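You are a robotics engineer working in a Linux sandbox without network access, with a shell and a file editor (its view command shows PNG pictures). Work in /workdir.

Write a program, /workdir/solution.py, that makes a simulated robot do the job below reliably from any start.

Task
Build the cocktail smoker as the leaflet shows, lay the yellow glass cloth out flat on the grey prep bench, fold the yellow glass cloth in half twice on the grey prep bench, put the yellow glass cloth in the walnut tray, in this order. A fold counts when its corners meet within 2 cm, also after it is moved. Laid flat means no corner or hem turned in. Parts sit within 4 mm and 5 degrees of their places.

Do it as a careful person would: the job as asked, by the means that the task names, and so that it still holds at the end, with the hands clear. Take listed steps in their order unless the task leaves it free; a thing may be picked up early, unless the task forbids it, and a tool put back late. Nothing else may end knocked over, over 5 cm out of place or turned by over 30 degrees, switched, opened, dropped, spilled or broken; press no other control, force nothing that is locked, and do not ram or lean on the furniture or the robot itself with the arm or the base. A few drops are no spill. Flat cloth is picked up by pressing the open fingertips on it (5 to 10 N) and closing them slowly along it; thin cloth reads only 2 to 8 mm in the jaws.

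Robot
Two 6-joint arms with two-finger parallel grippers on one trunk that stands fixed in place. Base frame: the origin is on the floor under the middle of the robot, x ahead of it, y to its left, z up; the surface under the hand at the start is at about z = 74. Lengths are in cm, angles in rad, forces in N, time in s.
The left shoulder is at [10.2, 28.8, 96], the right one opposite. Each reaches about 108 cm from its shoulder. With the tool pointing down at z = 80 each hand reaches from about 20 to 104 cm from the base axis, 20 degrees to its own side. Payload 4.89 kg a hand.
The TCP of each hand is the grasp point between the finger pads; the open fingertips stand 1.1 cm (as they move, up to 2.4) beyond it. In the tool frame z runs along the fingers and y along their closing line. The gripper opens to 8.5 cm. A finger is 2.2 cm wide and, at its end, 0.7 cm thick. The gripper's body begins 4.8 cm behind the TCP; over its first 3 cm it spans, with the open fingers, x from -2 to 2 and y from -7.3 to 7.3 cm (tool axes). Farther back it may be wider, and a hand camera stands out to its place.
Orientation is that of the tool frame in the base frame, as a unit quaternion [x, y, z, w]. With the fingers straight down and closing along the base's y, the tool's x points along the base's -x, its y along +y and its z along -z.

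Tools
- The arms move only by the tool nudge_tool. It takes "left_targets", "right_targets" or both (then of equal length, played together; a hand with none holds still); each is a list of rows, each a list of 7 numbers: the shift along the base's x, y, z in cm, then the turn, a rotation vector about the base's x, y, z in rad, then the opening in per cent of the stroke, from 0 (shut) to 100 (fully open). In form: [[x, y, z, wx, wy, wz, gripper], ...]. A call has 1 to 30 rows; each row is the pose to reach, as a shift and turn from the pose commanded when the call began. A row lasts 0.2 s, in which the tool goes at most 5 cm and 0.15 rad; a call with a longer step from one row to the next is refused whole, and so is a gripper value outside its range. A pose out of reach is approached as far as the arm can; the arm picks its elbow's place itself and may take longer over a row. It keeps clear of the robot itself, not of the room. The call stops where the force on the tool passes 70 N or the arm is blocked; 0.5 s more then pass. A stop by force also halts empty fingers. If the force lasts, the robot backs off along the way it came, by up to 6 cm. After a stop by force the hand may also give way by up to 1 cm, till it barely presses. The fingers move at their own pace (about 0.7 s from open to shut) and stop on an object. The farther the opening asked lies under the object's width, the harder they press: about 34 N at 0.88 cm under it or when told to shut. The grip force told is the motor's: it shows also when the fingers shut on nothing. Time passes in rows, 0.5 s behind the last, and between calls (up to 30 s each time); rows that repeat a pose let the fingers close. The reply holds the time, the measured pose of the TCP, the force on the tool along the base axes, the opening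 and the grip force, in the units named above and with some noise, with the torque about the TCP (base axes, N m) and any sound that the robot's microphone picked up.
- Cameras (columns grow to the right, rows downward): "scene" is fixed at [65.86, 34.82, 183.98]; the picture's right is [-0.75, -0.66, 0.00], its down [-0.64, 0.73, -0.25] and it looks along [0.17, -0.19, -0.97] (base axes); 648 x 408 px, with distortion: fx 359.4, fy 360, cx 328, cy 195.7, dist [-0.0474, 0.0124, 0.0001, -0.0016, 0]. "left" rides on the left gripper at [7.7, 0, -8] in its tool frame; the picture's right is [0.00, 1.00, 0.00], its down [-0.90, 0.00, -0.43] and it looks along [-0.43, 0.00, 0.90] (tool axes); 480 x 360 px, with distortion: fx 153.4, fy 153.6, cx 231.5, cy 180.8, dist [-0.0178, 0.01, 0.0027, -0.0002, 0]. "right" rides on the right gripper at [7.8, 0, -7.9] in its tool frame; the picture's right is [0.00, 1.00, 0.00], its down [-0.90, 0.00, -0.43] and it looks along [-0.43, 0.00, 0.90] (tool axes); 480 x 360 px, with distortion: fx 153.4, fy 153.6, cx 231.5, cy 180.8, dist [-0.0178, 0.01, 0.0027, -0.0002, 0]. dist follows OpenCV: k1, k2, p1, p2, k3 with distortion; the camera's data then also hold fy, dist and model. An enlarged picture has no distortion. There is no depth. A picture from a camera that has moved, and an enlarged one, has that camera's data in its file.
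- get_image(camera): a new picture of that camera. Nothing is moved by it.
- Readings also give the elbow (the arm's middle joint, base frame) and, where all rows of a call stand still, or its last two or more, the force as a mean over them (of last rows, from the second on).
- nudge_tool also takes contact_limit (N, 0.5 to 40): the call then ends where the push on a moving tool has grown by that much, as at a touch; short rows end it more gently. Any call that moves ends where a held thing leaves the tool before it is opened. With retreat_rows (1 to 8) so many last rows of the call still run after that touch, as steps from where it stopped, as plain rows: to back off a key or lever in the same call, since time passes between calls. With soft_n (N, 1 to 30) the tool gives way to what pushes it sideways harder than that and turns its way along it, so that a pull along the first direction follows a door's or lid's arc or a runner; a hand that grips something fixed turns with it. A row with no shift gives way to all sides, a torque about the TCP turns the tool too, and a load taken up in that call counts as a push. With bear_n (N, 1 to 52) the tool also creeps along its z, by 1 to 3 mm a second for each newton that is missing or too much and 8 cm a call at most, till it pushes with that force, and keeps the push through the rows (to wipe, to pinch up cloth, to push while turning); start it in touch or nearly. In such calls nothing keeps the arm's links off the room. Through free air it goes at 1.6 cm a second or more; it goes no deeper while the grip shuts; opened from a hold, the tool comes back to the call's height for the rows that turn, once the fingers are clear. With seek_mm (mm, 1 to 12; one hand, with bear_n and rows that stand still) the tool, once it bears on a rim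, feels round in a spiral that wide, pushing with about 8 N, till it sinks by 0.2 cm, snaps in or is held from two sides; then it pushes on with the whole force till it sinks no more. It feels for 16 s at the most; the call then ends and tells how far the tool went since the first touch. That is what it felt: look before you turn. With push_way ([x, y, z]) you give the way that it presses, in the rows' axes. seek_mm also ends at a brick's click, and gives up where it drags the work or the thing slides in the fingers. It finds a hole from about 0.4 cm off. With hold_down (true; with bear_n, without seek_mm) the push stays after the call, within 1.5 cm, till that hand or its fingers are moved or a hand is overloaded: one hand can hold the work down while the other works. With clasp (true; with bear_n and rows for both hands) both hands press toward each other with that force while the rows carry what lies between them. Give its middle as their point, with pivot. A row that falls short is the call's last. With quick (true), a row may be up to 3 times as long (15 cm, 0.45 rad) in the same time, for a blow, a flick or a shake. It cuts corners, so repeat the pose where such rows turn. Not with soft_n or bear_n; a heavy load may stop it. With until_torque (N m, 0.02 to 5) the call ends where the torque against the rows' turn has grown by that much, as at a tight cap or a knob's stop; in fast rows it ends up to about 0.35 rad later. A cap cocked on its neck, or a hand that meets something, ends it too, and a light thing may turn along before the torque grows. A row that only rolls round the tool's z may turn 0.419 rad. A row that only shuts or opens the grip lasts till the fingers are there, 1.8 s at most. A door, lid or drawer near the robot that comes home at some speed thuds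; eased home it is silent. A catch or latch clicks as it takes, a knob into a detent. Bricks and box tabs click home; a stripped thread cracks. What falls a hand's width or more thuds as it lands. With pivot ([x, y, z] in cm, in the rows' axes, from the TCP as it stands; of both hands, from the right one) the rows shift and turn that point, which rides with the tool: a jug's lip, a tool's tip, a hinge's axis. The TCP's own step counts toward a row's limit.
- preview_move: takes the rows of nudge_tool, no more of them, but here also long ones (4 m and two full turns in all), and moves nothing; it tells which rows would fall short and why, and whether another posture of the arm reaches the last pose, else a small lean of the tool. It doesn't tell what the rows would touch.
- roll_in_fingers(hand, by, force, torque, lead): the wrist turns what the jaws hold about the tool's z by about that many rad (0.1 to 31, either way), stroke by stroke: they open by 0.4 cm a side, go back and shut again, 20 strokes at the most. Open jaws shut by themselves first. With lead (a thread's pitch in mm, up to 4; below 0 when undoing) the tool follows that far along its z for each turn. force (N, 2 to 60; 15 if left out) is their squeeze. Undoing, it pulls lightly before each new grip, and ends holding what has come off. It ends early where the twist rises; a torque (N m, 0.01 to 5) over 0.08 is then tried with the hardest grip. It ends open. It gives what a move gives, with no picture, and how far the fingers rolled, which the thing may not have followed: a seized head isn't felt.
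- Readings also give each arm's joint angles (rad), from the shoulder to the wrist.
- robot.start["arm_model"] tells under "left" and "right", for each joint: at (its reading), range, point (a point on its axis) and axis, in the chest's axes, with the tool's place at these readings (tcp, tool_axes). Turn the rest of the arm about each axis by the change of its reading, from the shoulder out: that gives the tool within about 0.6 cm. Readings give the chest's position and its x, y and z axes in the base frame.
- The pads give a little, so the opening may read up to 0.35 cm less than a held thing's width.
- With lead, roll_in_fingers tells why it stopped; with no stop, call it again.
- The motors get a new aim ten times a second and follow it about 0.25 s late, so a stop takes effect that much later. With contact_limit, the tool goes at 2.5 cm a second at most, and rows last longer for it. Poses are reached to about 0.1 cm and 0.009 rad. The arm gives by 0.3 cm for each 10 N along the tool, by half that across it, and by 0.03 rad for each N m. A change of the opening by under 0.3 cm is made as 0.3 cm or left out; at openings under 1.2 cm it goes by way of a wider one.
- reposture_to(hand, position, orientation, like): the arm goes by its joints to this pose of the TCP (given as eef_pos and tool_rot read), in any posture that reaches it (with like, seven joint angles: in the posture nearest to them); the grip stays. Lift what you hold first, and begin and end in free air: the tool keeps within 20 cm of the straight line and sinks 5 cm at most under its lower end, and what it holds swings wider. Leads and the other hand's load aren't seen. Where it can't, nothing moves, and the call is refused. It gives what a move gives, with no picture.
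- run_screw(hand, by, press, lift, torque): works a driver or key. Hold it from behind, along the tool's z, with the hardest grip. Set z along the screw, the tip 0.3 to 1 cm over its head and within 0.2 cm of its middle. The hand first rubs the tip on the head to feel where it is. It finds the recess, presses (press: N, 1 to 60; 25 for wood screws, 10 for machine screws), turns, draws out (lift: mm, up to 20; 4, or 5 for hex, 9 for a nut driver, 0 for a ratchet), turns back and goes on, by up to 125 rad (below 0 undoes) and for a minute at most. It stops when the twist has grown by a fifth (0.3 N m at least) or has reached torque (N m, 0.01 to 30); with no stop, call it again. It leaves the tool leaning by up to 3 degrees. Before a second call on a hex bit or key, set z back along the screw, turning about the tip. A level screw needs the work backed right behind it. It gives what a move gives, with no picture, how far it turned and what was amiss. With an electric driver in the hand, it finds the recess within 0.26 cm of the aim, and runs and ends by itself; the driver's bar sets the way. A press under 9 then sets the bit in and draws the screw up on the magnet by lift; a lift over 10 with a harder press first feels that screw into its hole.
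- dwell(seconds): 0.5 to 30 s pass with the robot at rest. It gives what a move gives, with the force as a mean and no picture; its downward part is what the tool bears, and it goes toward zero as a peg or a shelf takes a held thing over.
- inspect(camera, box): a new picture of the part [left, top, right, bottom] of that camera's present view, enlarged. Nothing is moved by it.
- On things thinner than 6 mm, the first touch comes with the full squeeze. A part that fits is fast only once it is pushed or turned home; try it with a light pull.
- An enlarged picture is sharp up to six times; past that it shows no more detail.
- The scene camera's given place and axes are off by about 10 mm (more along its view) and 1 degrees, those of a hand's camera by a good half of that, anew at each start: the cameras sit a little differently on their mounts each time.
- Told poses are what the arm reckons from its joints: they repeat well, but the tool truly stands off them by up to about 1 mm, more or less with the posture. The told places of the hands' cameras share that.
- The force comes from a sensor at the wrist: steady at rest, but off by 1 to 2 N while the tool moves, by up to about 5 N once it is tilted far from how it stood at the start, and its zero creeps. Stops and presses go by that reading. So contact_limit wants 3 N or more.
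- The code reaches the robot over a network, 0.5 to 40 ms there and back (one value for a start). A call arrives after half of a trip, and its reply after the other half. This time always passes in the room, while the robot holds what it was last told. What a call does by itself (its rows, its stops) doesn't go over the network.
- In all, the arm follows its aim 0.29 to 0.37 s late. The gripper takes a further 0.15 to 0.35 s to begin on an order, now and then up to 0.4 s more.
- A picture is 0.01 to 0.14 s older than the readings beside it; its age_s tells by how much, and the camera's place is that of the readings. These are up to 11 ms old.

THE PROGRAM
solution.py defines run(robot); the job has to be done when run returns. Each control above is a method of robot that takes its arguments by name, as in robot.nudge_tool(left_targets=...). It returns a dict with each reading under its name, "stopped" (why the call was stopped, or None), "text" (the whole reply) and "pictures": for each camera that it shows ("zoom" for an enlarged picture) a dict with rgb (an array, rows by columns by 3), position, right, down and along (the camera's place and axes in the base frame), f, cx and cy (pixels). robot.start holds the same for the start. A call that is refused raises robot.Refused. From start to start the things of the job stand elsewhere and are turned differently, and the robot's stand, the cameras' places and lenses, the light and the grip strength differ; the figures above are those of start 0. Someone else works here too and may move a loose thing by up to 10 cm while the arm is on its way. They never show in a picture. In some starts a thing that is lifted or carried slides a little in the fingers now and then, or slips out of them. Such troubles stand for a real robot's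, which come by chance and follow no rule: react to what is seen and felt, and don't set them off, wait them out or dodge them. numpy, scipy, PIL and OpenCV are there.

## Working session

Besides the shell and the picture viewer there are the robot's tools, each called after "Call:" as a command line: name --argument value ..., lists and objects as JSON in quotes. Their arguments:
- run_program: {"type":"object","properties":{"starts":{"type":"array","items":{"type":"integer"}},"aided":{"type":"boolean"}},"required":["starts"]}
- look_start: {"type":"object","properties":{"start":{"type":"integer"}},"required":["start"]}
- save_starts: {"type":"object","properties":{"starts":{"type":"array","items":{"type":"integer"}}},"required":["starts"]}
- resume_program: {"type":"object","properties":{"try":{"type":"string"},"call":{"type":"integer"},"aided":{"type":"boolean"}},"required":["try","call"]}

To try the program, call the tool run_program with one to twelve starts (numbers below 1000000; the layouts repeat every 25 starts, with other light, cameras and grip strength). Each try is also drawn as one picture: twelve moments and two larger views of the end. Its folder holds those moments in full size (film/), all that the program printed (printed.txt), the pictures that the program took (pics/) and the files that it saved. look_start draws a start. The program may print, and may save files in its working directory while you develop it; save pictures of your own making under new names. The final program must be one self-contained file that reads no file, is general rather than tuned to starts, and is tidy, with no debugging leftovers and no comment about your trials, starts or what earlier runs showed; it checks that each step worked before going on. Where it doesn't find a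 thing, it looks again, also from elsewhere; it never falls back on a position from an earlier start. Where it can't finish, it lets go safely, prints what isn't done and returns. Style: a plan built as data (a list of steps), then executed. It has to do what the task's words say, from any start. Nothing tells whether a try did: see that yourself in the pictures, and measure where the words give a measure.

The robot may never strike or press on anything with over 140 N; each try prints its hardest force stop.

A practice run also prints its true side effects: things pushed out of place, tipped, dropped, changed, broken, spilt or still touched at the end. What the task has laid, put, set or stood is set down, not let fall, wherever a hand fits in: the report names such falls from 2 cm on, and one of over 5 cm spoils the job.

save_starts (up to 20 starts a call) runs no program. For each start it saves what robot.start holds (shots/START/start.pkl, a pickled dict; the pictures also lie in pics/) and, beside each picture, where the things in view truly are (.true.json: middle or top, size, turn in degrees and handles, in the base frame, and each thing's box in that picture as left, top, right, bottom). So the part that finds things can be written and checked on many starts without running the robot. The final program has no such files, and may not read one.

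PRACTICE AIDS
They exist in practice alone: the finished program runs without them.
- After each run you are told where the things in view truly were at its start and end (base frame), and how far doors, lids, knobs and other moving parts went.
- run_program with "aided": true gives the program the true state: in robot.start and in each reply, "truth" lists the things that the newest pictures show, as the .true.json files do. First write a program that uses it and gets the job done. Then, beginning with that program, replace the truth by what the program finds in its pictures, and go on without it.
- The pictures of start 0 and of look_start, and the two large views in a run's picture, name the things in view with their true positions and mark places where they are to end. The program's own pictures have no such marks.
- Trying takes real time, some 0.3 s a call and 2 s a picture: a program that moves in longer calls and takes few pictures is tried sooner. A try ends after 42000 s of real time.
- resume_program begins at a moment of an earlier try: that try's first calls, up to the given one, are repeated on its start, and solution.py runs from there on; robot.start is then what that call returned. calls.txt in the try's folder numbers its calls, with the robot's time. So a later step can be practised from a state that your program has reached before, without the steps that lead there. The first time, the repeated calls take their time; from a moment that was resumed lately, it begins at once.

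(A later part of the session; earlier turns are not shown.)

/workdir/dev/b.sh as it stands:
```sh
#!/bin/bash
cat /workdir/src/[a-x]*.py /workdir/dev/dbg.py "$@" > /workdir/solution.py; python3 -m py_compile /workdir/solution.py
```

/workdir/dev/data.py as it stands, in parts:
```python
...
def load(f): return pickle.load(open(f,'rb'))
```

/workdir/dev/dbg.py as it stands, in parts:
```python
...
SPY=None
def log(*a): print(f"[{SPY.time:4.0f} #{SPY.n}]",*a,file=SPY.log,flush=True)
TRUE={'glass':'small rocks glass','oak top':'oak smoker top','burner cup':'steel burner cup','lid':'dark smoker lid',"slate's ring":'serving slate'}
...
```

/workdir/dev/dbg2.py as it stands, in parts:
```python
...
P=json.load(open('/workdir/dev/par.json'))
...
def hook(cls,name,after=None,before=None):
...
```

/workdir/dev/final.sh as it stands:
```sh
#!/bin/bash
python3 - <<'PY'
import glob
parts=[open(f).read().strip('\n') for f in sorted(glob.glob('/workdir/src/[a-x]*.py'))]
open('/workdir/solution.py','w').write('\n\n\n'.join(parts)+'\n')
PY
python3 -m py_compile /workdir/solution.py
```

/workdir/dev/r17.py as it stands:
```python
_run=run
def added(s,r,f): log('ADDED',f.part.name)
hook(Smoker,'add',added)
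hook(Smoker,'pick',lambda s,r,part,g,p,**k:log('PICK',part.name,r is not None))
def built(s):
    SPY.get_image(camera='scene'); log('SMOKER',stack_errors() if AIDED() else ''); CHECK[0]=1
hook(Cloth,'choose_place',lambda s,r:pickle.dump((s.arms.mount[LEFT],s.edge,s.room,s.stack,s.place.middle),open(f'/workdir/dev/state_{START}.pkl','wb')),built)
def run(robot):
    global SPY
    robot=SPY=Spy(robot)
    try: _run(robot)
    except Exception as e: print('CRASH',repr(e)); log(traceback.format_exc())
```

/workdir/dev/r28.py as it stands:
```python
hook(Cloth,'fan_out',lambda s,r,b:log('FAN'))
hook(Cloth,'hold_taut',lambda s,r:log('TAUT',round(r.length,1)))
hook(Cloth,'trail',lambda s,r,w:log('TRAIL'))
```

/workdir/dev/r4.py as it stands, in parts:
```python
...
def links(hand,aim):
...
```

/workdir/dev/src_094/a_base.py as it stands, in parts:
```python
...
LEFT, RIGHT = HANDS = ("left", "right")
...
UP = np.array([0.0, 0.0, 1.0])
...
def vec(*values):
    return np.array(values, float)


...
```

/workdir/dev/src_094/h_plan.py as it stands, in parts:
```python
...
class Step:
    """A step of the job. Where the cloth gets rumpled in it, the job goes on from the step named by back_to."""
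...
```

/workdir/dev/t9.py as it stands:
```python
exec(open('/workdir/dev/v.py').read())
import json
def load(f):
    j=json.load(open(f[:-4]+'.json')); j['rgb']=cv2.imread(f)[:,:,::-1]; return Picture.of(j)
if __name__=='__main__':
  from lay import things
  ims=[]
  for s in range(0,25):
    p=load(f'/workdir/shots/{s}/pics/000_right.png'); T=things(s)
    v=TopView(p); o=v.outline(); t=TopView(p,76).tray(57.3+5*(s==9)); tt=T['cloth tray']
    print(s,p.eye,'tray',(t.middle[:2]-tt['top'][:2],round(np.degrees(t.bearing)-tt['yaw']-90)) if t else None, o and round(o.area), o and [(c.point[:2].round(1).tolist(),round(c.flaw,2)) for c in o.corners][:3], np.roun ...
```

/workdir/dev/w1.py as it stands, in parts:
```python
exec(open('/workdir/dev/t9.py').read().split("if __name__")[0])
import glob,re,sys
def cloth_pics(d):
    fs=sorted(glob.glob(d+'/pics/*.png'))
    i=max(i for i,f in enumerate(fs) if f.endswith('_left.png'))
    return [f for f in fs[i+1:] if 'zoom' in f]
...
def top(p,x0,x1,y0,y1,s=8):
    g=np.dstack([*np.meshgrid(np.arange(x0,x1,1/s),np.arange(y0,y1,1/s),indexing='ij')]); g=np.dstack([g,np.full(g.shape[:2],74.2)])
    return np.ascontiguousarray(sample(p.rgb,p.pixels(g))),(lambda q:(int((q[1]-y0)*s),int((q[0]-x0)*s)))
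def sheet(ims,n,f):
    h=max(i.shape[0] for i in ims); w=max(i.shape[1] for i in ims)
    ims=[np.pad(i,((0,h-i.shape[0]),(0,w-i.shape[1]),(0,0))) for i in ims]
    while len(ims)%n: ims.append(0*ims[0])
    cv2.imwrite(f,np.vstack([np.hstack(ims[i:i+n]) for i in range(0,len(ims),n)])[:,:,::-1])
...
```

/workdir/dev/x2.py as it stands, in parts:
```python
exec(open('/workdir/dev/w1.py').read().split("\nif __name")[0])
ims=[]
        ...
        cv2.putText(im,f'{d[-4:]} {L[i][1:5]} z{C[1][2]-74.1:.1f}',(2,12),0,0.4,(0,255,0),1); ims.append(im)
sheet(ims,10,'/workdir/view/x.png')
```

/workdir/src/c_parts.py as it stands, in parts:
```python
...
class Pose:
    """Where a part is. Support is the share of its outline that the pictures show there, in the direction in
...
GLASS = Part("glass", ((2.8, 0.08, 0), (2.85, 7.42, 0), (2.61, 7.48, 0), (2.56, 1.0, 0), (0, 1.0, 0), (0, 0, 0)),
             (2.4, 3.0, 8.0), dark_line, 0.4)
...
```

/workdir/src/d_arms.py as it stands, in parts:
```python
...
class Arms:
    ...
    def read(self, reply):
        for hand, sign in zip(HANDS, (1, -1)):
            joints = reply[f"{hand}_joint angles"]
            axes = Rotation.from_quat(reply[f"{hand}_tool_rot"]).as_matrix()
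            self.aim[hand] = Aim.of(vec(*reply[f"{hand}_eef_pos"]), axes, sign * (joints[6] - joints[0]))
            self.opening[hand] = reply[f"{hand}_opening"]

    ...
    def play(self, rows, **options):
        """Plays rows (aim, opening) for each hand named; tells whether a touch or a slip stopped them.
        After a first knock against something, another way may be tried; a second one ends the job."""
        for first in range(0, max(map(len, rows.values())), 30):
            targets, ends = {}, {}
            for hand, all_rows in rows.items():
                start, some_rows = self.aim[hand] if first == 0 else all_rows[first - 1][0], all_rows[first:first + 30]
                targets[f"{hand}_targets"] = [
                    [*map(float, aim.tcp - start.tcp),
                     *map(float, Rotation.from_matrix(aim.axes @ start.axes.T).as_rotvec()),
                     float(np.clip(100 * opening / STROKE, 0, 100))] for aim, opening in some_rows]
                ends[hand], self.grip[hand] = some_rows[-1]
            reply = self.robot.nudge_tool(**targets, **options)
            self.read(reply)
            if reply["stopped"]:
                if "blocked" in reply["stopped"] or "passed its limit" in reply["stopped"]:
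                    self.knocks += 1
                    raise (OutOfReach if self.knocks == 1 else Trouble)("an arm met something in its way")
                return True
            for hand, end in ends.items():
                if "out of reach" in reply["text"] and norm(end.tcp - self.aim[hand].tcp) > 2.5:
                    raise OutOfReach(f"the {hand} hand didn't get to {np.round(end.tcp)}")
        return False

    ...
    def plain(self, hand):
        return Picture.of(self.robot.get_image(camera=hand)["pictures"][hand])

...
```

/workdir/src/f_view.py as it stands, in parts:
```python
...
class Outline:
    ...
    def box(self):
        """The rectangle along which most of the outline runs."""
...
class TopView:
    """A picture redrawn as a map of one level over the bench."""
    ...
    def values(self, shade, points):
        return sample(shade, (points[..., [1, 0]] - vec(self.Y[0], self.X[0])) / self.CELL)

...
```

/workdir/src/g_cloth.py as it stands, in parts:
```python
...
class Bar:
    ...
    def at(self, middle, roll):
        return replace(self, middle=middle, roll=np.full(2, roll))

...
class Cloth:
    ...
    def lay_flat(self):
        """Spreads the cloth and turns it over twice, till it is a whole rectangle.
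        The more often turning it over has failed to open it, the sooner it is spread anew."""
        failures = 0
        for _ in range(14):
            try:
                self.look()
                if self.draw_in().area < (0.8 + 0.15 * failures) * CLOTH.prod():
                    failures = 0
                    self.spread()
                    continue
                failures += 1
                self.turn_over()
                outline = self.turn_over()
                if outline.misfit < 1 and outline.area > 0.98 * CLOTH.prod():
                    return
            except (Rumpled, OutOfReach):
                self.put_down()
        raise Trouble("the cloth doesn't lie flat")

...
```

```bash
cd /workdir && sed -i 's/for _ in range(14):/for _ in range(18):/' src/g_cloth.py && dev/final.sh && awk 'length>120' solution.py; grep -n -E "open\(|print\(|truth|pickle" solution.py; python3 -m pyflakes solution.py 2>&1 | head; cp solution.py dev/solution_096.py; cp -r src dev/src_096
```

```text
1689:            print(f"Couldn't {step.name}: {trouble}.")
1692:                print("Not done:", "; ".join(names[done:]))
1696:    print("The job is done.")
1706:        print(f"Couldn't clear the hands: {trouble}.")
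python3.13: No module named pyflakes
```

Call:
run_program --starts '[4000,4002,4004,4006,4008,4010,4012,4014,4016,4018,4020,4024]'

```text
start 4000: the program ran to its end; ended at 834 s after 370 calls; force stops 0; side effects: none; picture: runs/096_start4000/film.png
truly, at the start (base frame, cm): serving slate middle [67.6, 31.7, 75.1], turned -116.0 degrees; small rocks glass middle [90.2, 48.8, 77.8], turned -44.0 degrees; oak smoker top middle [93.7, 28.8, 77.0], turned -179.0 degrees; steel burner cup middle [84.3, 37.9, 76.2], turned -179.0 degrees; dark smoker lid middle [83.4, 31.5, 75.9], turned 87.0 degrees; yellow glass cloth middle [81.9, -1.3, 76.0], its own corners [[84.1, -10.0, 74.1], [72.7, -2.2, 74.4], [70.1, -5.6, 74.4], [95.0, 2.1, 74.1]], 34% lying open; grey prep bench top [96.8, 2.3, 74.0], turned -90.0 degrees; cloth tray top [75.5, -36.6, 74.6], turned -86.0 degrees
truly, at the end (base frame, cm): serving slate middle [67.6, 31.7, 75.1], turned -116.0 degrees; small rocks glass middle [67.7, 31.6, 79.2], turned -44.0 degrees; oak smoker top middle [67.7, 31.6, 84.2], turned -179.0 degrees; dark smoker lid middle [67.8, 31.6, 87.3], turned 87.0 degrees; yellow glass cloth middle [74.9, -36.4, 74.9], its own corners [[66.7, -44.0, 75.7], [66.9, -44.4, 75.1], [66.8, -44.4, 75.0], [66.7, -44.6, 74.7]], 27% lying open; grey prep bench top [96.8, 2.3, 74.0], turned -90.0 degrees; cloth tray top [75.5, -36.6, 74.6], turned -86.0 degrees; walnut tray middle [75.5, -36.6, 75.3], turned -86.0 degrees; small white bowl middle [65.3, -62.2, 75.4], turned 180.0 degrees; smoker board middle [89.4, 33.5, 74.4], turned -89.0 degrees
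The job is done.

start 4002: the program ran to its end; ended at 803 s after 339 calls; force stops 0; side effects: none; picture: runs/096_start4002/film.png
truly, at the start (base frame, cm): serving slate middle [64.6, 37.2, 75.1], turned -105.0 degrees; small rocks glass middle [96.2, 48.8, 78.3], turned -103.0 degrees; oak smoker top middle [88.6, 38.9, 77.0], turned 175.0 degrees; steel burner cup middle [81.3, 53.7, 76.2], turned 76.0 degrees; dark smoker lid middle [80.4, 35.3, 75.9], turned -79.0 degrees; yellow glass cloth middle [81.9, 8.7, 76.0], its own corners [[84.1, 0.0, 74.1], [72.7, 7.8, 74.4], [70.1, 4.4, 74.4], [95.0, 12.1, 74.1]], 34% lying open; grey prep bench top [96.8, 12.3, 74.0], turned -90.0 degrees; cloth tray top [79.3, -30.8, 74.6], turned -90.0 degrees; walnut tray middle [79.3, -30.8, 75.3], turned -90.0 degrees; smoker board middle [84.8, 44.1, 74.4], turned -95.0 degrees
truly, at the end (base frame, cm): serving slate middle [64.6, 37.2, 75.1], turned -105.0 degrees; small rocks glass middle [64.7, 37.2, 79.2], turned -106.0 degrees; oak smoker top middle [64.7, 37.2, 84.2], turned 175.0 degrees; dark smoker lid middle [64.7, 37.1, 87.3], turned -79.0 degrees; yellow glass cloth middle [78.9, -31.0, 75.0], its own corners [[70.0, -37.8, 75.3], [70.1, -38.1, 75.3], [69.9, -38.3, 75.1], [69.7, -38.3, 74.7]], 27% lying open; grey prep bench top [96.8, 12.3, 74.0], turned -90.0 degrees; cloth tray top [79.3, -30.8, 74.6], turned -90.0 degrees; small white bowl middle [65.3, -52.2, 75.4], turned 180.0 degrees; walnut tray middle [79.3, -30.8, 75.3], turned -90.0 degrees; smoker board middle [84.8, 44.1, 74.4], turned -95.0 degrees; cedar block middle [78.3, -59.2, 78.9], turned -90.0 degrees
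The job is done.

start 4004: the program ran to its end; ended at 758 s after 321 calls; force stops 0; side effects: none; picture: runs/096_start4004/film.png
truly, at the start (base frame, cm): serving slate middle [65.4, 30.4, 75.1], turned 33.0 degrees; small rocks glass middle [93.4, 38.5, 78.7], turned 74.0 degrees; oak smoker top middle [96.1, 25.8, 76.7], turned 45.0 degrees; steel burner cup middle [82.5, 40.6, 76.2], turned 174.0 degrees; dark smoker lid middle [77.6, 27.8, 75.6], turned -9.0 degrees; yellow glass cloth middle [81.9, -1.3, 76.0], its own corners [[84.1, -10.0, 74.1], [72.7, -2.2, 74.4], [70.1, -5.6, 74.4], [95.0, 2.1, 74.1]], 34% lying open; grey prep bench top [96.8, 2.3, 74.0], turned -90.0 degrees; cloth tray top [77.4, -28.6, 74.6], turned -82.0 degrees; walnut tray middle [77.4, -28.6, 75.3], turned -82.0 degrees; smoker board middle [87.1, 35.7, 74.4], turned -96.0 degrees
truly, at the end (base frame, cm): serving slate middle [65.4, 30.4, 75.1], turned 33.0 degrees; small rocks glass middle [65.5, 30.5, 79.2], turned 74.0 degrees; oak smoker top middle [65.5, 30.5, 84.2], turned 60.0 degrees; dark smoker lid middle [65.4, 30.6, 87.3], turned -9.0 degrees; yellow glass cloth middle [77.2, -28.3, 74.9], its own corners [[69.4, -36.2, 75.4], [69.8, -36.8, 75.2], [69.6, -36.7, 75.1], [69.8, -37.0, 74.8]], 27% lying open; grey prep bench top [96.8, 2.3, 74.0], turned -90.0 degrees; cloth tray top [77.4, -28.6, 74.6], turned -82.0 degrees; walnut tray middle [77.4, -28.6, 75.3], turned -82.0 degrees; small white bowl middle [65.3, -62.2, 75.4], turned 180.0 degrees; smoker board middle [87.1, 35.7, 74.4], turned -96.0 degrees
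The job is done.

start 4006: the program ran to its end; ended at 848 s after 372 calls; force stops 0; side effects: none; picture: runs/096_start4006/film.png
truly, at the start (base frame, cm): serving slate middle [65.1, 29.4, 75.1], turned 158.0 degrees; small rocks glass middle [94.0, 46.1, 78.4], turned 126.0 degrees; oak smoker top middle [90.8, 28.7, 77.0], turned -131.0 degrees; steel burner cup middle [82.8, 42.3, 76.2], turned 160.0 degrees; dark smoker lid middle [79.0, 29.3, 75.9], turned 24.0 degrees; yellow glass cloth middle [81.9, -1.3, 76.0], its own corners [[84.1, -10.0, 74.1], [72.7, -2.2, 74.4], [70.1, -5.6, 74.4], [95.0, 2.1, 74.1]], 34% lying open; grey prep bench top [96.8, 2.3, 74.0], turned -90.0 degrees; cloth tray top [76.7, -34.6, 74.6], turned -86.0 degrees; walnut tray middle [76.7, -34.6, 75.3], turned -86.0 degrees
truly, at the end (base frame, cm): serving slate middle [65.1, 29.4, 75.1], turned 158.0 degrees; small rocks glass middle [65.2, 29.5, 79.2], turned 81.0 degrees; oak smoker top middle [65.2, 29.5, 84.2], turned -131.0 degrees; dark smoker lid middle [65.2, 29.6, 87.3], turned 54.0 degrees; yellow glass cloth middle [75.8, -34.6, 75.0], its own corners [[67.6, -42.2, 75.4], [67.8, -42.6, 75.1], [67.5, -42.5, 75.0], [67.5, -42.6, 74.7]], 27% lying open; grey prep bench top [96.8, 2.3, 74.0], turned -90.0 degrees; cloth tray top [76.7, -34.6, 74.6], turned -86.0 degrees; walnut tray middle [76.7, -34.6, 75.3], turned -86.0 degrees; smoker board middle [84.8, 36.4, 74.4], turned -99.0 degrees; small white bowl middle [65.3, -62.2, 75.4], turned 180.0 degrees
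The job is done.

start 4008: the program ran to its end; ended at 781 s after 339 calls; force stops 0; side effects: none; picture: runs/096_start4008/film.png
truly, at the start (base frame, cm): serving slate middle [66.8, 35.5, 75.1], turned 20.0 degrees; small rocks glass middle [95.2, 54.0, 77.8], turned 26.0 degrees; oak smoker top middle [95.3, 35.2, 77.0], turned -61.0 degrees; steel burner cup middle [82.1, 46.2, 76.2], turned 39.0 degrees; dark smoker lid middle [82.3, 31.8, 75.9], turned 37.0 degrees; yellow glass cloth middle [81.9, 3.7, 76.0], its own corners [[84.1, -5.0, 74.1], [72.7, 2.8, 74.4], [70.1, -0.6, 74.4], [95.0, 7.1, 74.1]], 34% lying open; grey prep bench top [96.8, 7.3, 74.0], turned -90.0 degrees; cloth tray top [78.0, -30.0, 74.6], turned -97.0 degrees; walnut tray middle [78.0, -30.0, 75.3], turned -97.0 degrees
truly, at the end (base frame, cm): serving slate middle [66.8, 35.5, 75.1], turned 20.0 degrees; small rocks glass middle [66.8, 35.5, 79.2], turned 25.0 degrees; oak smoker top middle [66.8, 35.5, 84.2], turned -60.0 degrees; dark smoker lid middle [66.8, 35.5, 87.3], turned 40.0 degrees; yellow glass cloth middle [77.1, -29.4, 75.0], its own corners [[67.2, -34.7, 75.5], [67.5, -35.4, 75.3], [67.6, -35.6, 75.1], [67.9, -36.0, 74.7]], 26% lying open; grey prep bench top [96.8, 7.3, 74.0], turned -90.0 degrees; cloth tray top [78.0, -30.0, 74.6], turned -97.0 degrees; walnut tray middle [78.0, -30.0, 75.3], turned -97.0 degrees; small white bowl middle [65.3, -57.2, 75.4], turned 180.0 degrees; smoker board middle [88.7, 38.5, 74.4], turned -86.0 degrees; cedar block middle [78.3, -64.2, 78.9], turned -90.0 degrees
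The job is done.

start 4010: the program ran to its end; ended at 811 s after 352 calls; force stops 0; side effects: none; picture: runs/096_start4010/film.png
truly, at the start (base frame, cm): serving slate middle [67.2, 53.3, 75.1], turned 4.0 degrees; small rocks glass middle [86.1, 63.8, 77.8], turned 22.0 degrees; oak smoker top middle [92.3, 42.7, 77.0], turned -8.0 degrees; steel burner cup middle [82.3, 48.8, 76.2], turned 99.0 degrees; dark smoker lid middle [82.5, 40.6, 75.9], turned -144.0 degrees; yellow glass cloth middle [81.9, 13.7, 76.0], its own corners [[84.1, 5.0, 74.1], [72.7, 12.8, 74.4], [70.1, 9.4, 74.4], [95.0, 17.1, 74.1]], 34% lying open; grey prep bench top [96.8, 17.3, 74.0], turned -90.0 degrees; cloth tray top [77.9, -20.2, 74.6], turned -97.0 degrees; walnut tray middle [77.9, -20.2, 75.3], turned -97.0 degrees; smoker board middle [87.2, 47.0, 74.4], turned -97.0 degrees
truly, at the end (base frame, cm): serving slate middle [67.2, 53.3, 75.1], turned 4.0 degrees; small rocks glass middle [67.2, 53.4, 79.2], turned 23.0 degrees; oak smoker top middle [67.3, 53.4, 84.2], turned -12.0 degrees; dark smoker lid middle [67.4, 53.4, 87.3], turned -144.0 degrees; yellow glass cloth middle [77.2, -20.2, 75.0], its own corners [[67.9, -26.3, 75.6], [67.9, -26.5, 75.1], [68.0, -26.8, 75.0], [68.0, -27.0, 74.7]], 27% lying open; grey prep bench top [96.8, 17.3, 74.0], turned -90.0 degrees; cloth tray top [77.9, -20.2, 74.6], turned -97.0 degrees; small white bowl middle [65.3, -47.2, 75.4], turned 180.0 degrees; cedar block middle [78.3, -54.2, 78.9], turned -90.0 degrees; smoker board middle [87.2, 47.0, 74.4], turned -97.0 degrees; walnut tray middle [77.9, -20.2, 75.3], turned -97.0 degrees
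The job is done.

start 4012: the program ran to its end; ended at 801 s after 338 calls; force stops 0; side effects: none; picture: runs/096_start4012/film.png
truly, at the start (base frame, cm): serving slate middle [66.5, 29.5, 75.1], turned 153.0 degrees; small rocks glass middle [97.3, 46.6, 77.8], turned 87.0 degrees; oak smoker top middle [93.3, 29.8, 77.0], turned 135.0 degrees; steel burner cup middle [82.5, 22.5, 75.4], turned 174.0 degrees; dark smoker lid middle [82.8, 43.8, 75.9], turned 151.0 degrees; yellow glass cloth middle [81.9, -1.3, 76.0], its own corners [[84.1, -10.0, 74.1], [72.7, -2.2, 74.4], [70.1, -5.6, 74.4], [95.0, 2.1, 74.1]], 34% lying open; grey prep bench top [96.8, 2.3, 74.0], turned -90.0 degrees; cloth tray top [76.7, -36.6, 74.6], turned -85.0 degrees; walnut tray middle [76.7, -36.6, 75.3], turned -85.0 degrees
truly, at the end (base frame, cm): serving slate middle [66.5, 29.5, 75.1], turned 153.0 degrees; small rocks glass middle [66.5, 29.6, 79.2], turned 87.0 degrees; oak smoker top middle [66.5, 29.6, 84.2], turned 135.0 degrees; dark smoker lid middle [66.5, 29.7, 87.3], turned 151.0 degrees; yellow glass cloth middle [76.4, -36.8, 74.9], its own corners [[67.9, -44.2, 75.4], [68.1, -44.4, 75.3], [67.9, -44.5, 75.2], [68.0, -44.5, 74.7]], 27% lying open; grey prep bench top [96.8, 2.3, 74.0], turned -90.0 degrees; cloth tray top [76.7, -36.6, 74.6], turned -85.0 degrees; walnut tray middle [76.7, -36.6, 75.3], turned -85.0 degrees; small white bowl middle [65.3, -62.2, 75.4], turned 180.0 degrees; smoker board middle [86.8, 34.7, 74.4], turned -90.0 degrees
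The job is done.

start 4014: the program ran to its end; ended at 785 s after 339 calls; force stops 0; side effects: none; picture: runs/096_start4014/film.png
truly, at the start (base frame, cm): serving slate middle [67.8, 35.7, 75.1], turned 117.0 degrees; small rocks glass middle [96.2, 59.2, 77.8], turned 29.0 degrees; oak smoker top middle [90.4, 36.1, 77.0], turned -123.0 degrees; steel burner cup middle [83.9, 51.4, 76.2], turned -114.0 degrees; dark smoker lid middle [81.8, 39.0, 75.9], turned 176.0 degrees; yellow glass cloth middle [81.9, 8.7, 76.0], its own corners [[84.1, 0.0, 74.1], [72.7, 7.8, 74.4], [70.1, 4.4, 74.4], [95.0, 12.1, 74.1]], 34% lying open; grey prep bench top [96.8, 12.3, 74.0], turned -90.0 degrees; cloth tray top [75.6, -26.2, 74.6], turned -83.0 degrees; walnut tray middle [75.6, -26.2, 75.3], turned -83.0 degrees
truly, at the end (base frame, cm): serving slate middle [67.8, 35.7, 75.1], turned 117.0 degrees; small rocks glass middle [67.8, 35.7, 79.2], turned 27.0 degrees; oak smoker top middle [67.8, 35.7, 84.2], turned -123.0 degrees; dark smoker lid middle [67.9, 35.7, 87.3], turned -170.0 degrees; yellow glass cloth middle [74.5, -25.9, 75.0], its own corners [[66.7, -33.8, 75.8], [66.9, -34.1, 75.2], [66.8, -34.1, 75.0], [66.9, -34.5, 74.7]], 27% lying open; grey prep bench top [96.8, 12.3, 74.0], turned -90.0 degrees; cloth tray top [75.6, -26.2, 74.6], turned -83.0 degrees; small white bowl middle [65.3, -52.2, 75.4], turned 180.0 degrees; walnut tray middle [75.6, -26.2, 75.3], turned -83.0 degrees; smoker board middle [87.1, 43.1, 74.4], turned -94.0 degrees; cedar block middle [78.3, -59.2, 78.9], turned -90.0 degrees
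The job is done.

start 4016: the program ran to its end; ended at 1120 s after 464 calls; force stops 0; side effects: none; picture: runs/096_start4016/film.png
truly, at the start (base frame, cm): serving slate middle [68.1, 55.5, 75.1], turned 99.0 degrees; small rocks glass middle [93.3, 62.0, 78.6], turned -43.0 degrees; oak smoker top middle [94.5, 48.8, 77.0], turned -171.0 degrees; steel burner cup middle [81.9, 61.6, 76.2], turned -119.0 degrees; dark smoker lid middle [83.4, 53.4, 75.9], turned -143.0 degrees; yellow glass cloth middle [82.0, 18.7, 76.0], its own corners [[84.1, 10.0, 74.1], [72.7, 17.8, 74.4], [70.1, 14.4, 74.4], [95.0, 22.1, 74.1]], 34% lying open; grey prep bench top [96.8, 22.3, 74.0], turned -90.0 degrees; cloth tray top [75.9, -18.0, 74.6], turned -90.0 degrees; smoker board middle [87.2, 53.4, 74.4], turned -93.0 degrees; walnut tray middle [75.9, -18.0, 75.3], turned -90.0 degrees
truly, at the end (base frame, cm): serving slate middle [68.1, 55.5, 75.1], turned 99.0 degrees; small rocks glass middle [68.2, 55.4, 79.2], turned -43.0 degrees; oak smoker top middle [68.3, 55.4, 84.2], turned -171.0 degrees; dark smoker lid middle [68.3, 55.4, 87.3], turned -115.0 degrees; yellow glass cloth middle [76.7, -18.7, 75.0], its own corners [[68.0, -25.8, 74.9], [68.0, -26.0, 74.7], [68.0, -25.5, 76.2], [68.1, -26.2, 75.7]], 26% lying open; grey prep bench top [96.8, 22.3, 74.0], turned -90.0 degrees; cloth tray top [75.9, -18.0, 74.6], turned -90.0 degrees; small white bowl middle [65.3, -42.2, 75.4], turned 180.0 degrees; cedar block middle [78.3, -49.2, 78.9], turned -90.0 degrees; walnut tray middle [75.9, -18.0, 75.3], turned -90.0 degrees; smoker board middle [87.2, 53.4, 74.4], turned -93.0 degrees
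The job is done.

start 4018: the program ran to its end; ended at 798 s after 339 calls; force stops 0; side effects: none; picture: runs/096_start4018/film.png
truly, at the start (base frame, cm): serving slate middle [67.0, 40.6, 75.1], turned 93.0 degrees; small rocks glass middle [95.5, 54.9, 78.4], turned 109.0 degrees; oak smoker top middle [93.7, 35.5, 77.0], turned 110.0 degrees; steel burner cup middle [82.0, 47.9, 76.2], turned -178.0 degrees; dark smoker lid middle [83.6, 35.4, 75.9], turned -119.0 degrees; yellow glass cloth middle [81.9, 8.7, 76.0], its own corners [[84.1, 0.0, 74.1], [72.7, 7.8, 74.4], [70.1, 4.4, 74.4], [95.0, 12.1, 74.1]], 34% lying open; grey prep bench top [96.8, 12.3, 74.0], turned -90.0 degrees; cloth tray top [77.3, -29.1, 74.6], turned -91.0 degrees; walnut tray middle [77.3, -29.1, 75.3], turned -91.0 degrees; smoker board middle [87.2, 43.6, 74.4], turned -88.0 degrees
truly, at the end (base frame, cm): serving slate middle [67.0, 40.6, 75.1], turned 93.0 degrees; small rocks glass middle [66.9, 40.6, 79.2], turned 50.0 degrees; oak smoker top middle [66.9, 40.6, 84.2], turned 109.0 degrees; dark smoker lid middle [66.9, 40.7, 87.3], turned -119.0 degrees; yellow glass cloth middle [76.4, -27.9, 75.0], its own corners [[67.3, -34.4, 75.7], [67.5, -34.8, 75.1], [67.5, -34.8, 75.0], [67.4, -35.1, 74.7]], 26% lying open; grey prep bench top [96.8, 12.3, 74.0], turned -90.0 degrees; cloth tray top [77.3, -29.1, 74.6], turned -91.0 degrees; small white bowl middle [65.3, -52.2, 75.4], turned 180.0 degrees; walnut tray middle [77.3, -29.1, 75.3], turned -91.0 degrees; smoker board middle [87.2, 43.6, 74.4], turned -88.0 degrees; cedar block middle [78.3, -59.2, 78.9], turned -90.0 degrees
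The job is done.

start 4020: the program ran to its end; ended at 749 s after 321 calls; force stops 0; side effects: none; picture: runs/096_start4020/film.png
truly, at the start (base frame, cm): serving slate middle [65.7, 37.0, 75.1], turned -8.0 degrees; small rocks glass middle [95.0, 39.7, 78.7], turned 35.0 degrees; oak smoker top middle [94.9, 26.3, 76.7], turned -35.0 degrees; steel burner cup middle [81.8, 42.4, 76.2], turned 0.0 degrees; dark smoker lid middle [79.2, 28.4, 75.7], turned -125.0 degrees; yellow glass cloth middle [81.9, -1.3, 76.0], its own corners [[84.1, -10.0, 74.1], [72.7, -2.2, 74.4], [70.1, -5.6, 74.4], [95.0, 2.1, 74.1]], 34% lying open; grey prep bench top [96.8, 2.3, 74.0], turned -90.0 degrees; cloth tray top [78.0, -39.0, 74.6], turned -90.0 degrees; smoker board middle [88.0, 36.4, 74.4], turned -83.0 degrees; walnut tray middle [78.0, -39.0, 75.3], turned -90.0 degrees
truly, at the end (base frame, cm): serving slate middle [65.7, 37.0, 75.1], turned -8.0 degrees; small rocks glass middle [65.7, 37.0, 79.2], turned 35.0 degrees; oak smoker top middle [65.8, 37.0, 84.2], turned 8.0 degrees; dark smoker lid middle [65.8, 37.1, 87.3], turned -127.0 degrees; yellow glass cloth middle [76.6, -38.9, 74.9], its own corners [[67.8, -45.9, 75.4], [68.0, -46.3, 75.3], [67.9, -46.2, 75.2], [68.0, -46.4, 74.7]], 26% lying open; grey prep bench top [96.8, 2.3, 74.0], turned -90.0 degrees; cloth tray top [78.0, -39.0, 74.6], turned -90.0 degrees; walnut tray middle [78.0, -39.0, 75.3], turned -90.0 degrees; small white bowl middle [65.3, -62.2, 75.4], turned 180.0 degrees; smoker board middle [88.0, 36.4, 74.4], turned -83.0 degrees
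The job is done.

start 4024: the program ran to its end; ended at 789 s after 338 calls; force stops 0; side effects: none; picture: runs/096_start4024/film.png
truly, at the start (base frame, cm): serving slate middle [68.5, 41.9, 75.1], turned 99.0 degrees; small rocks glass middle [95.5, 47.8, 78.7], turned -117.0 degrees; oak smoker top middle [93.2, 36.2, 77.0], turned 144.0 degrees; steel burner cup middle [81.9, 55.7, 75.5], turned -8.0 degrees; dark smoker lid middle [80.6, 35.4, 75.9], turned -139.0 degrees; yellow glass cloth middle [81.9, 8.7, 76.0], its own corners [[84.1, 0.0, 74.1], [72.7, 7.8, 74.4], [70.1, 4.4, 74.4], [95.0, 12.1, 74.1]], 34% lying open; grey prep bench top [96.8, 12.3, 74.0], turned -90.0 degrees; cloth tray top [75.7, -23.4, 74.6], turned -87.0 degrees; walnut tray middle [75.7, -23.4, 75.3], turned -87.0 degrees
truly, at the end (base frame, cm): serving slate middle [68.5, 41.9, 75.1], turned 99.0 degrees; small rocks glass middle [68.5, 41.9, 79.2], turned -117.0 degrees; oak smoker top middle [68.5, 41.9, 84.2], turned 145.0 degrees; dark smoker lid middle [68.5, 41.9, 87.3], turned -139.0 degrees; yellow glass cloth middle [74.0, -22.8, 74.9], its own corners [[65.6, -30.2, 75.3], [66.0, -30.6, 75.3], [65.9, -30.6, 75.1], [66.2, -30.9, 74.8]], 27% lying open; grey prep bench top [96.8, 12.3, 74.0], turned -90.0 degrees; cloth tray top [75.7, -23.4, 74.6], turned -87.0 degrees; small white bowl middle [65.3, -52.2, 75.4], turned 180.0 degrees; walnut tray middle [75.7, -23.4, 75.3], turned -87.0 degrees; smoker board middle [87.2, 44.1, 74.4], turned -93.0 degrees; cedar block middle [78.3, -59.2, 78.9], turned -90.0 degrees
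The job is done.
```

```bash
cd /workdir && cat > dev/x5.py <<'E'
exec(open('/workdir/dev/w1.py').read().split("\nif __name")[0])
import difflib
ims=[]
def pat(d): return ''.join({'nudge_tool':'N','inspect':'i','get_image':'g'}.get(l.split()[-1],'?') for l in open(d+'/calls.txt') if l.strip())
base=pat('/workdir/runs/096_start4004')
for d in sorted(glob.glob(f'/workdir/runs/{sys.argv[1]}_*')):
    fs=cloth_pics(d); P=[load(f) for f in fs]; O=[TopView(p).outline for p in P]
    half=[i for i,o in enumerate(O) if o and np.abs(o.box.size-(27.3,19.75)).max()<1.8 and o.misfit<1.8 and i>3]
    p=pat(d); ops=[(t,i1,base[i1:i2],p[j1:j2]) for t,i1,i2,j1,j2 in difflib.SequenceMatcher(None,base,p,autojunk=False).get_opcodes() if t!='equal']
    if not half: print(d[-4:],'no fold',ops); continue
    k=half[-1]
    while k-1 in half: k-=1
    i=k-3; o=O[i]; y=round(o.box.middle[1]); x=round(o.box.middle[0])
    a,_=top(P[i],x-23,x+23,y-17,y+17,6); cv2.putText(a,d[-4:],(2,12),0,0.45,(0,255,0),1); ims.append(a)
    print(d[-4:],f'flat {o.area:.0f} m{o.misfit:.2f} {o.box.size.round(1)} half {O[k+1].box.size.round(1)}',[round(o.area) for o in O[:i] if o][3:],[(a,b,c) for t,a,b,c in ops][:5])
sheet(ims,6,'/workdir/view/x.png')
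E
python3 dev/x5.py 096 | cut -c1-420
```

```text
4000 flat 1092 m0.73 [39.7 27.6] half [27.9 19.7] [1042, 1061, 1054, 1091, 1080] [(85, '', 'NNNNiNiNiiiiiigNiiiiiigNiNiNNiN'), (155, '', 'NNNNNNNNiNNNNNNNNi')]
4002 flat 1001 m0.43 [38.  26.4] half [26.7 18.8] [958, 971, 970, 997, 984] [(181, '', 'iNNNNNNNNiNNNNNNNN')]
4004 flat 1057 m0.48 [39.  27.1] half [27.6 19.3] [1005, 1055, 1031] []
4006 flat 1092 m0.65 [39.6 27.6] half [27.9 19.8] [1048, 1064, 1056, 1094, 1083] [(89, '', 'NNiNiNiiiiiigNiiiiiigNiNiNNiNiNNN'), (155, '', 'NNNNNNNNiNNNNNNNNi')]
4008 flat 1069 m0.40 [39.3 27.2] half [27.8 19.4] [1029, 1037, 1038, 1065, 1046] [(181, '', 'iNNNNNNNNiNNNNNNNN')]
4010 flat 1041 m0.62 [38.7 26.9] half [27.2 19.2] [998, 1043, 1029] [(53, '', 'NiNiNNiNNNNNiNiNiiiiiigNiiiiiig')]
4012 flat 1075 m0.71 [39.4 27.3] half [27.7 19.6] [1032, 1043, 1047, 1072, 1070] [(89, 'i', ''), (155, '', 'NNNNNNNNiNNNNNNNNi')]
4014 flat 1002 m0.66 [38.  26.4] half [26.8 18.9] [957, 970, 970, 1002, 996] [(181, '', 'iNNNNNNNNiNNNNNNNN')]
4016 flat 1067 m0.46 [39.2 27.3] half [27.7 19.5] [380, 540, 540, 547, 480, 829, 557, 959, 975, 1062, 1056] [(128, '', 'NiNNNiNNNNNNNNiNiNNNNNNiNNNNNNNNiNiNNi'), (147, '', 'NNNNNNNNNNNNNNNNiNNNNNNNNiNNNNNNNNNNNNNNiNNNNNNNNNNNNNNNNiNNNNNNNNiNNNNiNNNNNNNNNNNNNiNNNNNNNNNNNNNNiNNNN')]
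4018 flat 1122 m0.54 [40.2 27.9] half [28.3 20. ] [1070, 1089, 1084, 1120, 1103] [(181, '', 'iNNNNNNNNiNNNNNNNN')]
4020 flat 1153 m0.77 [40.8 28.4] half [28.6 20.3] [1118, 1154, 1145] []
4024 flat 1027 m0.47 [38.4 26.7] half [27.2 19.1] [972, 996, 986, 1025, 1006] [(89, 'i', ''), (155, '', 'NNNNNNNNiNNNNNNNNi')]
```

View /workdir/view/x.png

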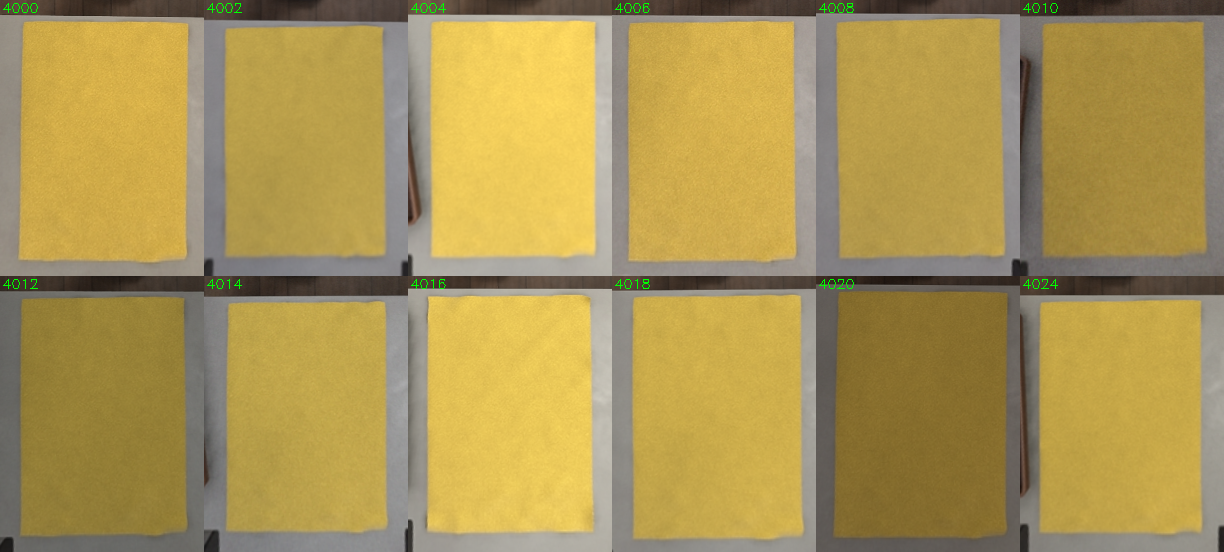

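View /workdir/runs/096_start4016/film.png

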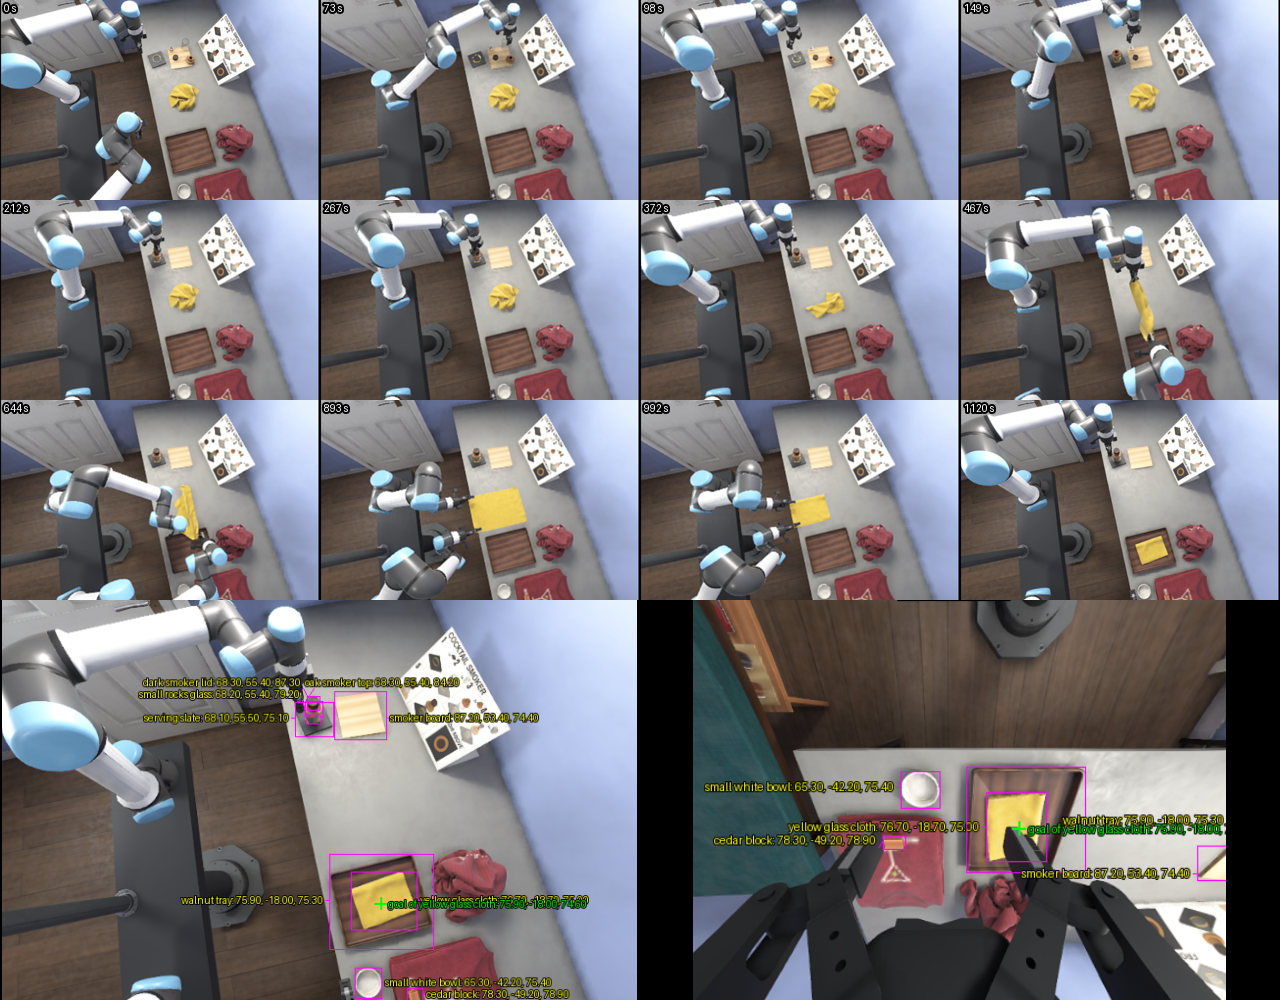

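```bash
cd /workdir && sed -n 36,56p runs/094_start2417/calls.txt | tr '\n' ';'; cat > dev/r29.py <<'E'
_mp=make_plan
def A(a): return None if a is None else (a.tcp.round(1),round(float(a.yaw),2),np.round(a.lean,2))
hook(Smoker,'examine',lambda s,r,p,g:log('EXAM',p.name,r and (r.at(p.height/2),r.axis,round(r.support,2)),SPY.truth[TRUE[p.name]]['centre'],'wall',s.arms.wall))
hook(Smoker,'plan_grasp',lambda s,r,*a:log('GRASP',A(r)))
hook(Arms,'viewpoint',lambda s,r,*a:log('VIEW',A(r),max(max(a[1],b[1])+q for a,b,q in links(LEFT,r).values())))
def tell(smoker):
    SPY.get_image(camera='scene'); t=SPY.truth['small rocks glass']; log('TRUE',t,smoker.poses.get(GLASS))
    smoker.poses[GLASS]=Pose(vec(*t['centre'])-3.7*UP,UP)
def make_plan(smoker,cloth):
    p=_mp(smoker,cloth); return p[:2]+[Step('tell',tell,(smoker,)),p[2]]
E
dev/b.sh dev/r4.py dev/dbg2.py dev/r17.py dev/r28.py dev/r29.py
```

```text
36 73.6 s inspect;37 76.3 s nudge_tool;38 76.3 s inspect;39 78.4 s nudge_tool;40 79.4 s nudge_tool;41 81.3 s nudge_tool;42 83.1 s nudge_tool;43 85.7 s nudge_tool;44 85.7 s inspect;45 89.5 s nudge_tool;46 89.5 s inspect;47 94.2 s nudge_tool;48 94.2 s inspect;49 94.2 s inspect;50 94.2 s inspect;51 94.2 s inspect;52 94.2 s inspect;53 94.2 s inspect;54 94.2 s get_image;55 97.2 s nudge_tool;56 97.2 s inspect;
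```

Call:
resume_program --try "094_start2417" --call 62 --aided true

```text
start 2417: the program ran to its end; ended at 324 s after 117 calls; force stops 0; side effects: none; picture: runs/097_start2417/film.png
truly, at the start (base frame, cm): serving slate middle [65.4, 36.7, 75.1], turned -10.0 degrees; small rocks glass middle [88.7, 44.4, 78.7], turned 138.0 degrees; oak smoker top middle [92.3, 27.2, 77.0], turned -26.0 degrees; steel burner cup middle [84.0, 28.7, 76.2], turned 91.0 degrees; dark smoker lid middle [77.2, 28.2, 75.7], turned -27.0 degrees; yellow glass cloth middle [81.9, -1.3, 76.0], its own corners [[84.1, -10.0, 74.1], [72.7, -2.2, 74.4], [70.1, -5.6, 74.4], [95.0, 2.1, 74.1]], 34% lying open; grey prep bench top [96.8, 2.3, 74.0], turned -90.0 degrees; cloth tray top [76.7, -36.9, 74.6], turned -103.0 degrees; smoker board middle [86.8, 35.6, 74.4], turned -90.0 degrees
truly, at the end (base frame, cm): serving slate middle [65.4, 36.7, 75.1], turned -10.0 degrees; small rocks glass middle [82.3, 90.9, 76.8], turned -68.0 degrees; oak smoker top middle [92.3, 27.2, 77.0], turned -26.0 degrees; steel burner cup middle [84.0, 28.6, 76.2], turned 91.0 degrees; dark smoker lid middle [77.2, 28.1, 75.7], turned -27.0 degrees; yellow glass cloth middle [81.9, -1.3, 76.0], its own corners [[84.1, -10.0, 74.1], [72.7, -2.2, 74.4], [70.1, -5.6, 74.4], [95.0, 2.1, 74.1]], 34% lying open; grey prep bench top [96.8, 2.3, 74.0], turned -90.0 degrees; cloth tray top [76.7, -36.9, 74.6], turned -103.0 degrees; walnut tray middle [76.7, -36.9, 75.3], turned -103.0 degrees; small white bowl middle [65.3, -62.2, 75.4], turned 180.0 degrees; smoker board middle [86.7, 35.5, 74.4], turned -90.0 degrees
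Couldn't stand the glass in the slate's ring: the glass wasn't found.
Not done: stand the glass in the slate's ring
```

```bash
cd /workdir; cut -c1-250 $(ls -d runs/* | tail -1)/log.txt | head -50
```

```text
[ 105 #3] VIEW (array([69.1, 37.1, 90.7]), 0.0, array([0. , 0.2, 0. ])) 55.231480436927576
[ 109 #4] VIEW (array([67.6, 36. , 87.6]), -1.5, array([-0.03, -0.25,  0.  ])) 54.66888494416278
[ 113 #5] VIEW (array([67.6, 38.1, 87.6]), 1.5, array([ 0.03, -0.25, -0.  ])) 55.128733410901795
[ 120 #6] VIEW (array([61.6, 37.1, 84.9]), 0.0, array([-0.  , -0.17,  0.  ])) 54.74213934473229
[ 124 #7] VIEW (array([73.2, 37.1, 98.2]), 0.0, array([0., 0., 0.])) 55.192450383702045
[ 127 #8] TRUE {'name': 'small rocks glass', 'centre': [82.3, 90.9, 76.8], 'size': [5.8, 5.7, 7.5], 'yaw': -68.0, 'tilt': 89, 'foot_top_z': [73.3, 80.4]} Pose(foot=array([67.04, 36.11, 83.52]), axis=array([-0.18,  0.08, -0.98]), support=np.float64(0.
[ 127 #8] VIEW (array([69.7, 84. , 86.9]), 0.5, array([ 0.46, -0.83,  0.  ])) 87.73989643633311
[ 160 #9] VIEW (array([84.8, 83.5, 92.5]), 1.9, array([0.43, 0.15, 0.  ])) 86.08687517325572
[ 165 #10] EXAM glass (array([82.45, 90.86, 76.95]), array([0.93, 0.38, 0.02]), np.float64(0.47)) [82.3, 90.9, 76.8] wall 92.90000000000018
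[ 165 #10] GRASP None
[ 165 #10] PICK glass False
[ 176 #13] VIEW (array([64.8, 38.4, 97.3]), -0.7, array([-0.03, -0.04,  0.  ])) 56.618248360994244
[ 203 #14] VIEW (array([64.8, 37. , 97.3]), 0.7, array([ 0.03, -0.04,  0.  ])) 54.27596597954139
[ 207 #15] EXAM glass None [82.3, 90.9, 76.8] wall 92.00000000000017
[ 207 #15] VIEW (array([64.9, 37.1, 97. ]), 0.7, array([ 0.03, -0.04,  0.  ])) 54.34303921939816
[ 210 #16] VIEW (array([64.9, 38.5, 97. ]), -0.7, array([-0.03, -0.04,  0.  ])) 56.68588098255726
[ 214 #17] EXAM glass None [82.3, 90.9, 76.8] wall 92.00000000000017
[ 214 #17] VIEW (array([101.7,  41.7,  94.8]), -0.7, array([-0.26, -0.31,  0.  ])) 64.87291212901752
[ 220 #18] VIEW (array([101.1,  32.2,  94.5]), 0.7, array([ 0.29, -0.34,  0.  ])) 46.715435490115915
[ 224 #19] EXAM glass None [82.3, 90.9, 76.8] wall 92.00000000000017
[ 234 #21] VIEW (array([89.7, 25.4, 97.9]), -0.7, array([-0.03, -0.04,  0.  ])) 47.169313478517495
[ 257 #22] VIEW (array([89.7, 24. , 97.9]), 0.7, array([ 0.03, -0.04,  0.  ])) 45.917344870600985
[ 261 #23] EXAM glass None [82.3, 90.9, 76.8] wall 92.00000000000017
[ 261 #23] VIEW (array([65.3, 35.2, 97. ]), 0.7, array([ 0.03, -0.04,  0.  ])) 52.88582834875404
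[ 266 #24] VIEW (array([65.3, 36.7, 97. ]), -0.7, array([-0.03, -0.04,  0.  ])) 55.2558503081801
[ 269 #25] EXAM glass None [82.3, 90.9, 76.8] wall 92.00000000000017
[ 277 #27] VIEW (array([65.6, 37.6, 97.2]), 0.7, array([ 0.03, -0.04,  0.  ])) 54.80810880365112
[ 299 #28] VIEW (array([65.7, 39.1, 97.2]), -0.7, array([-0.03, -0.04,  0.  ])) 57.15448739702278
[ 303 #29] EXAM glass None [82.3, 90.9, 76.8] wall 91.85000000000016
[ 303 #29] VIEW (array([65. , 38.5, 97. ]), -0.7, array([-0.03, -0.04,  0.  ])) 56.679044340205145
[ 306 #30] VIEW (array([65. , 37.1, 97. ]), 0.7, array([ 0.03, -0.04,  0.  ])) 54.334998910299745
[ 310 #31] EXAM glass None [82.3, 90.9, 76.8] wall 91.85000000000016
[ 310 #31] VIEW (array([65.5, 35.7, 97.4]), 0.7, array([ 0.03, -0.04,  0.  ])) 53.26910962832747
[ 314 #32] VIEW (array([65.6, 37.1, 97.4]), -0.7, array([-0.03, -0.04,  0.  ])) 55.63616890593303
[ 317 #33] EXAM glass None [82.3, 90.9, 76.8] wall 91.85000000000016
[ 317 #33] RAISE add Trouble("the glass wasn't found")
[ 317 #33] PUTDOWN {'left': 8.51, 'right': 8.51}
```

```bash
cd /workdir && dev/final.sh && cmp solution.py dev/solution_096.py && echo same
```

```text
same
```

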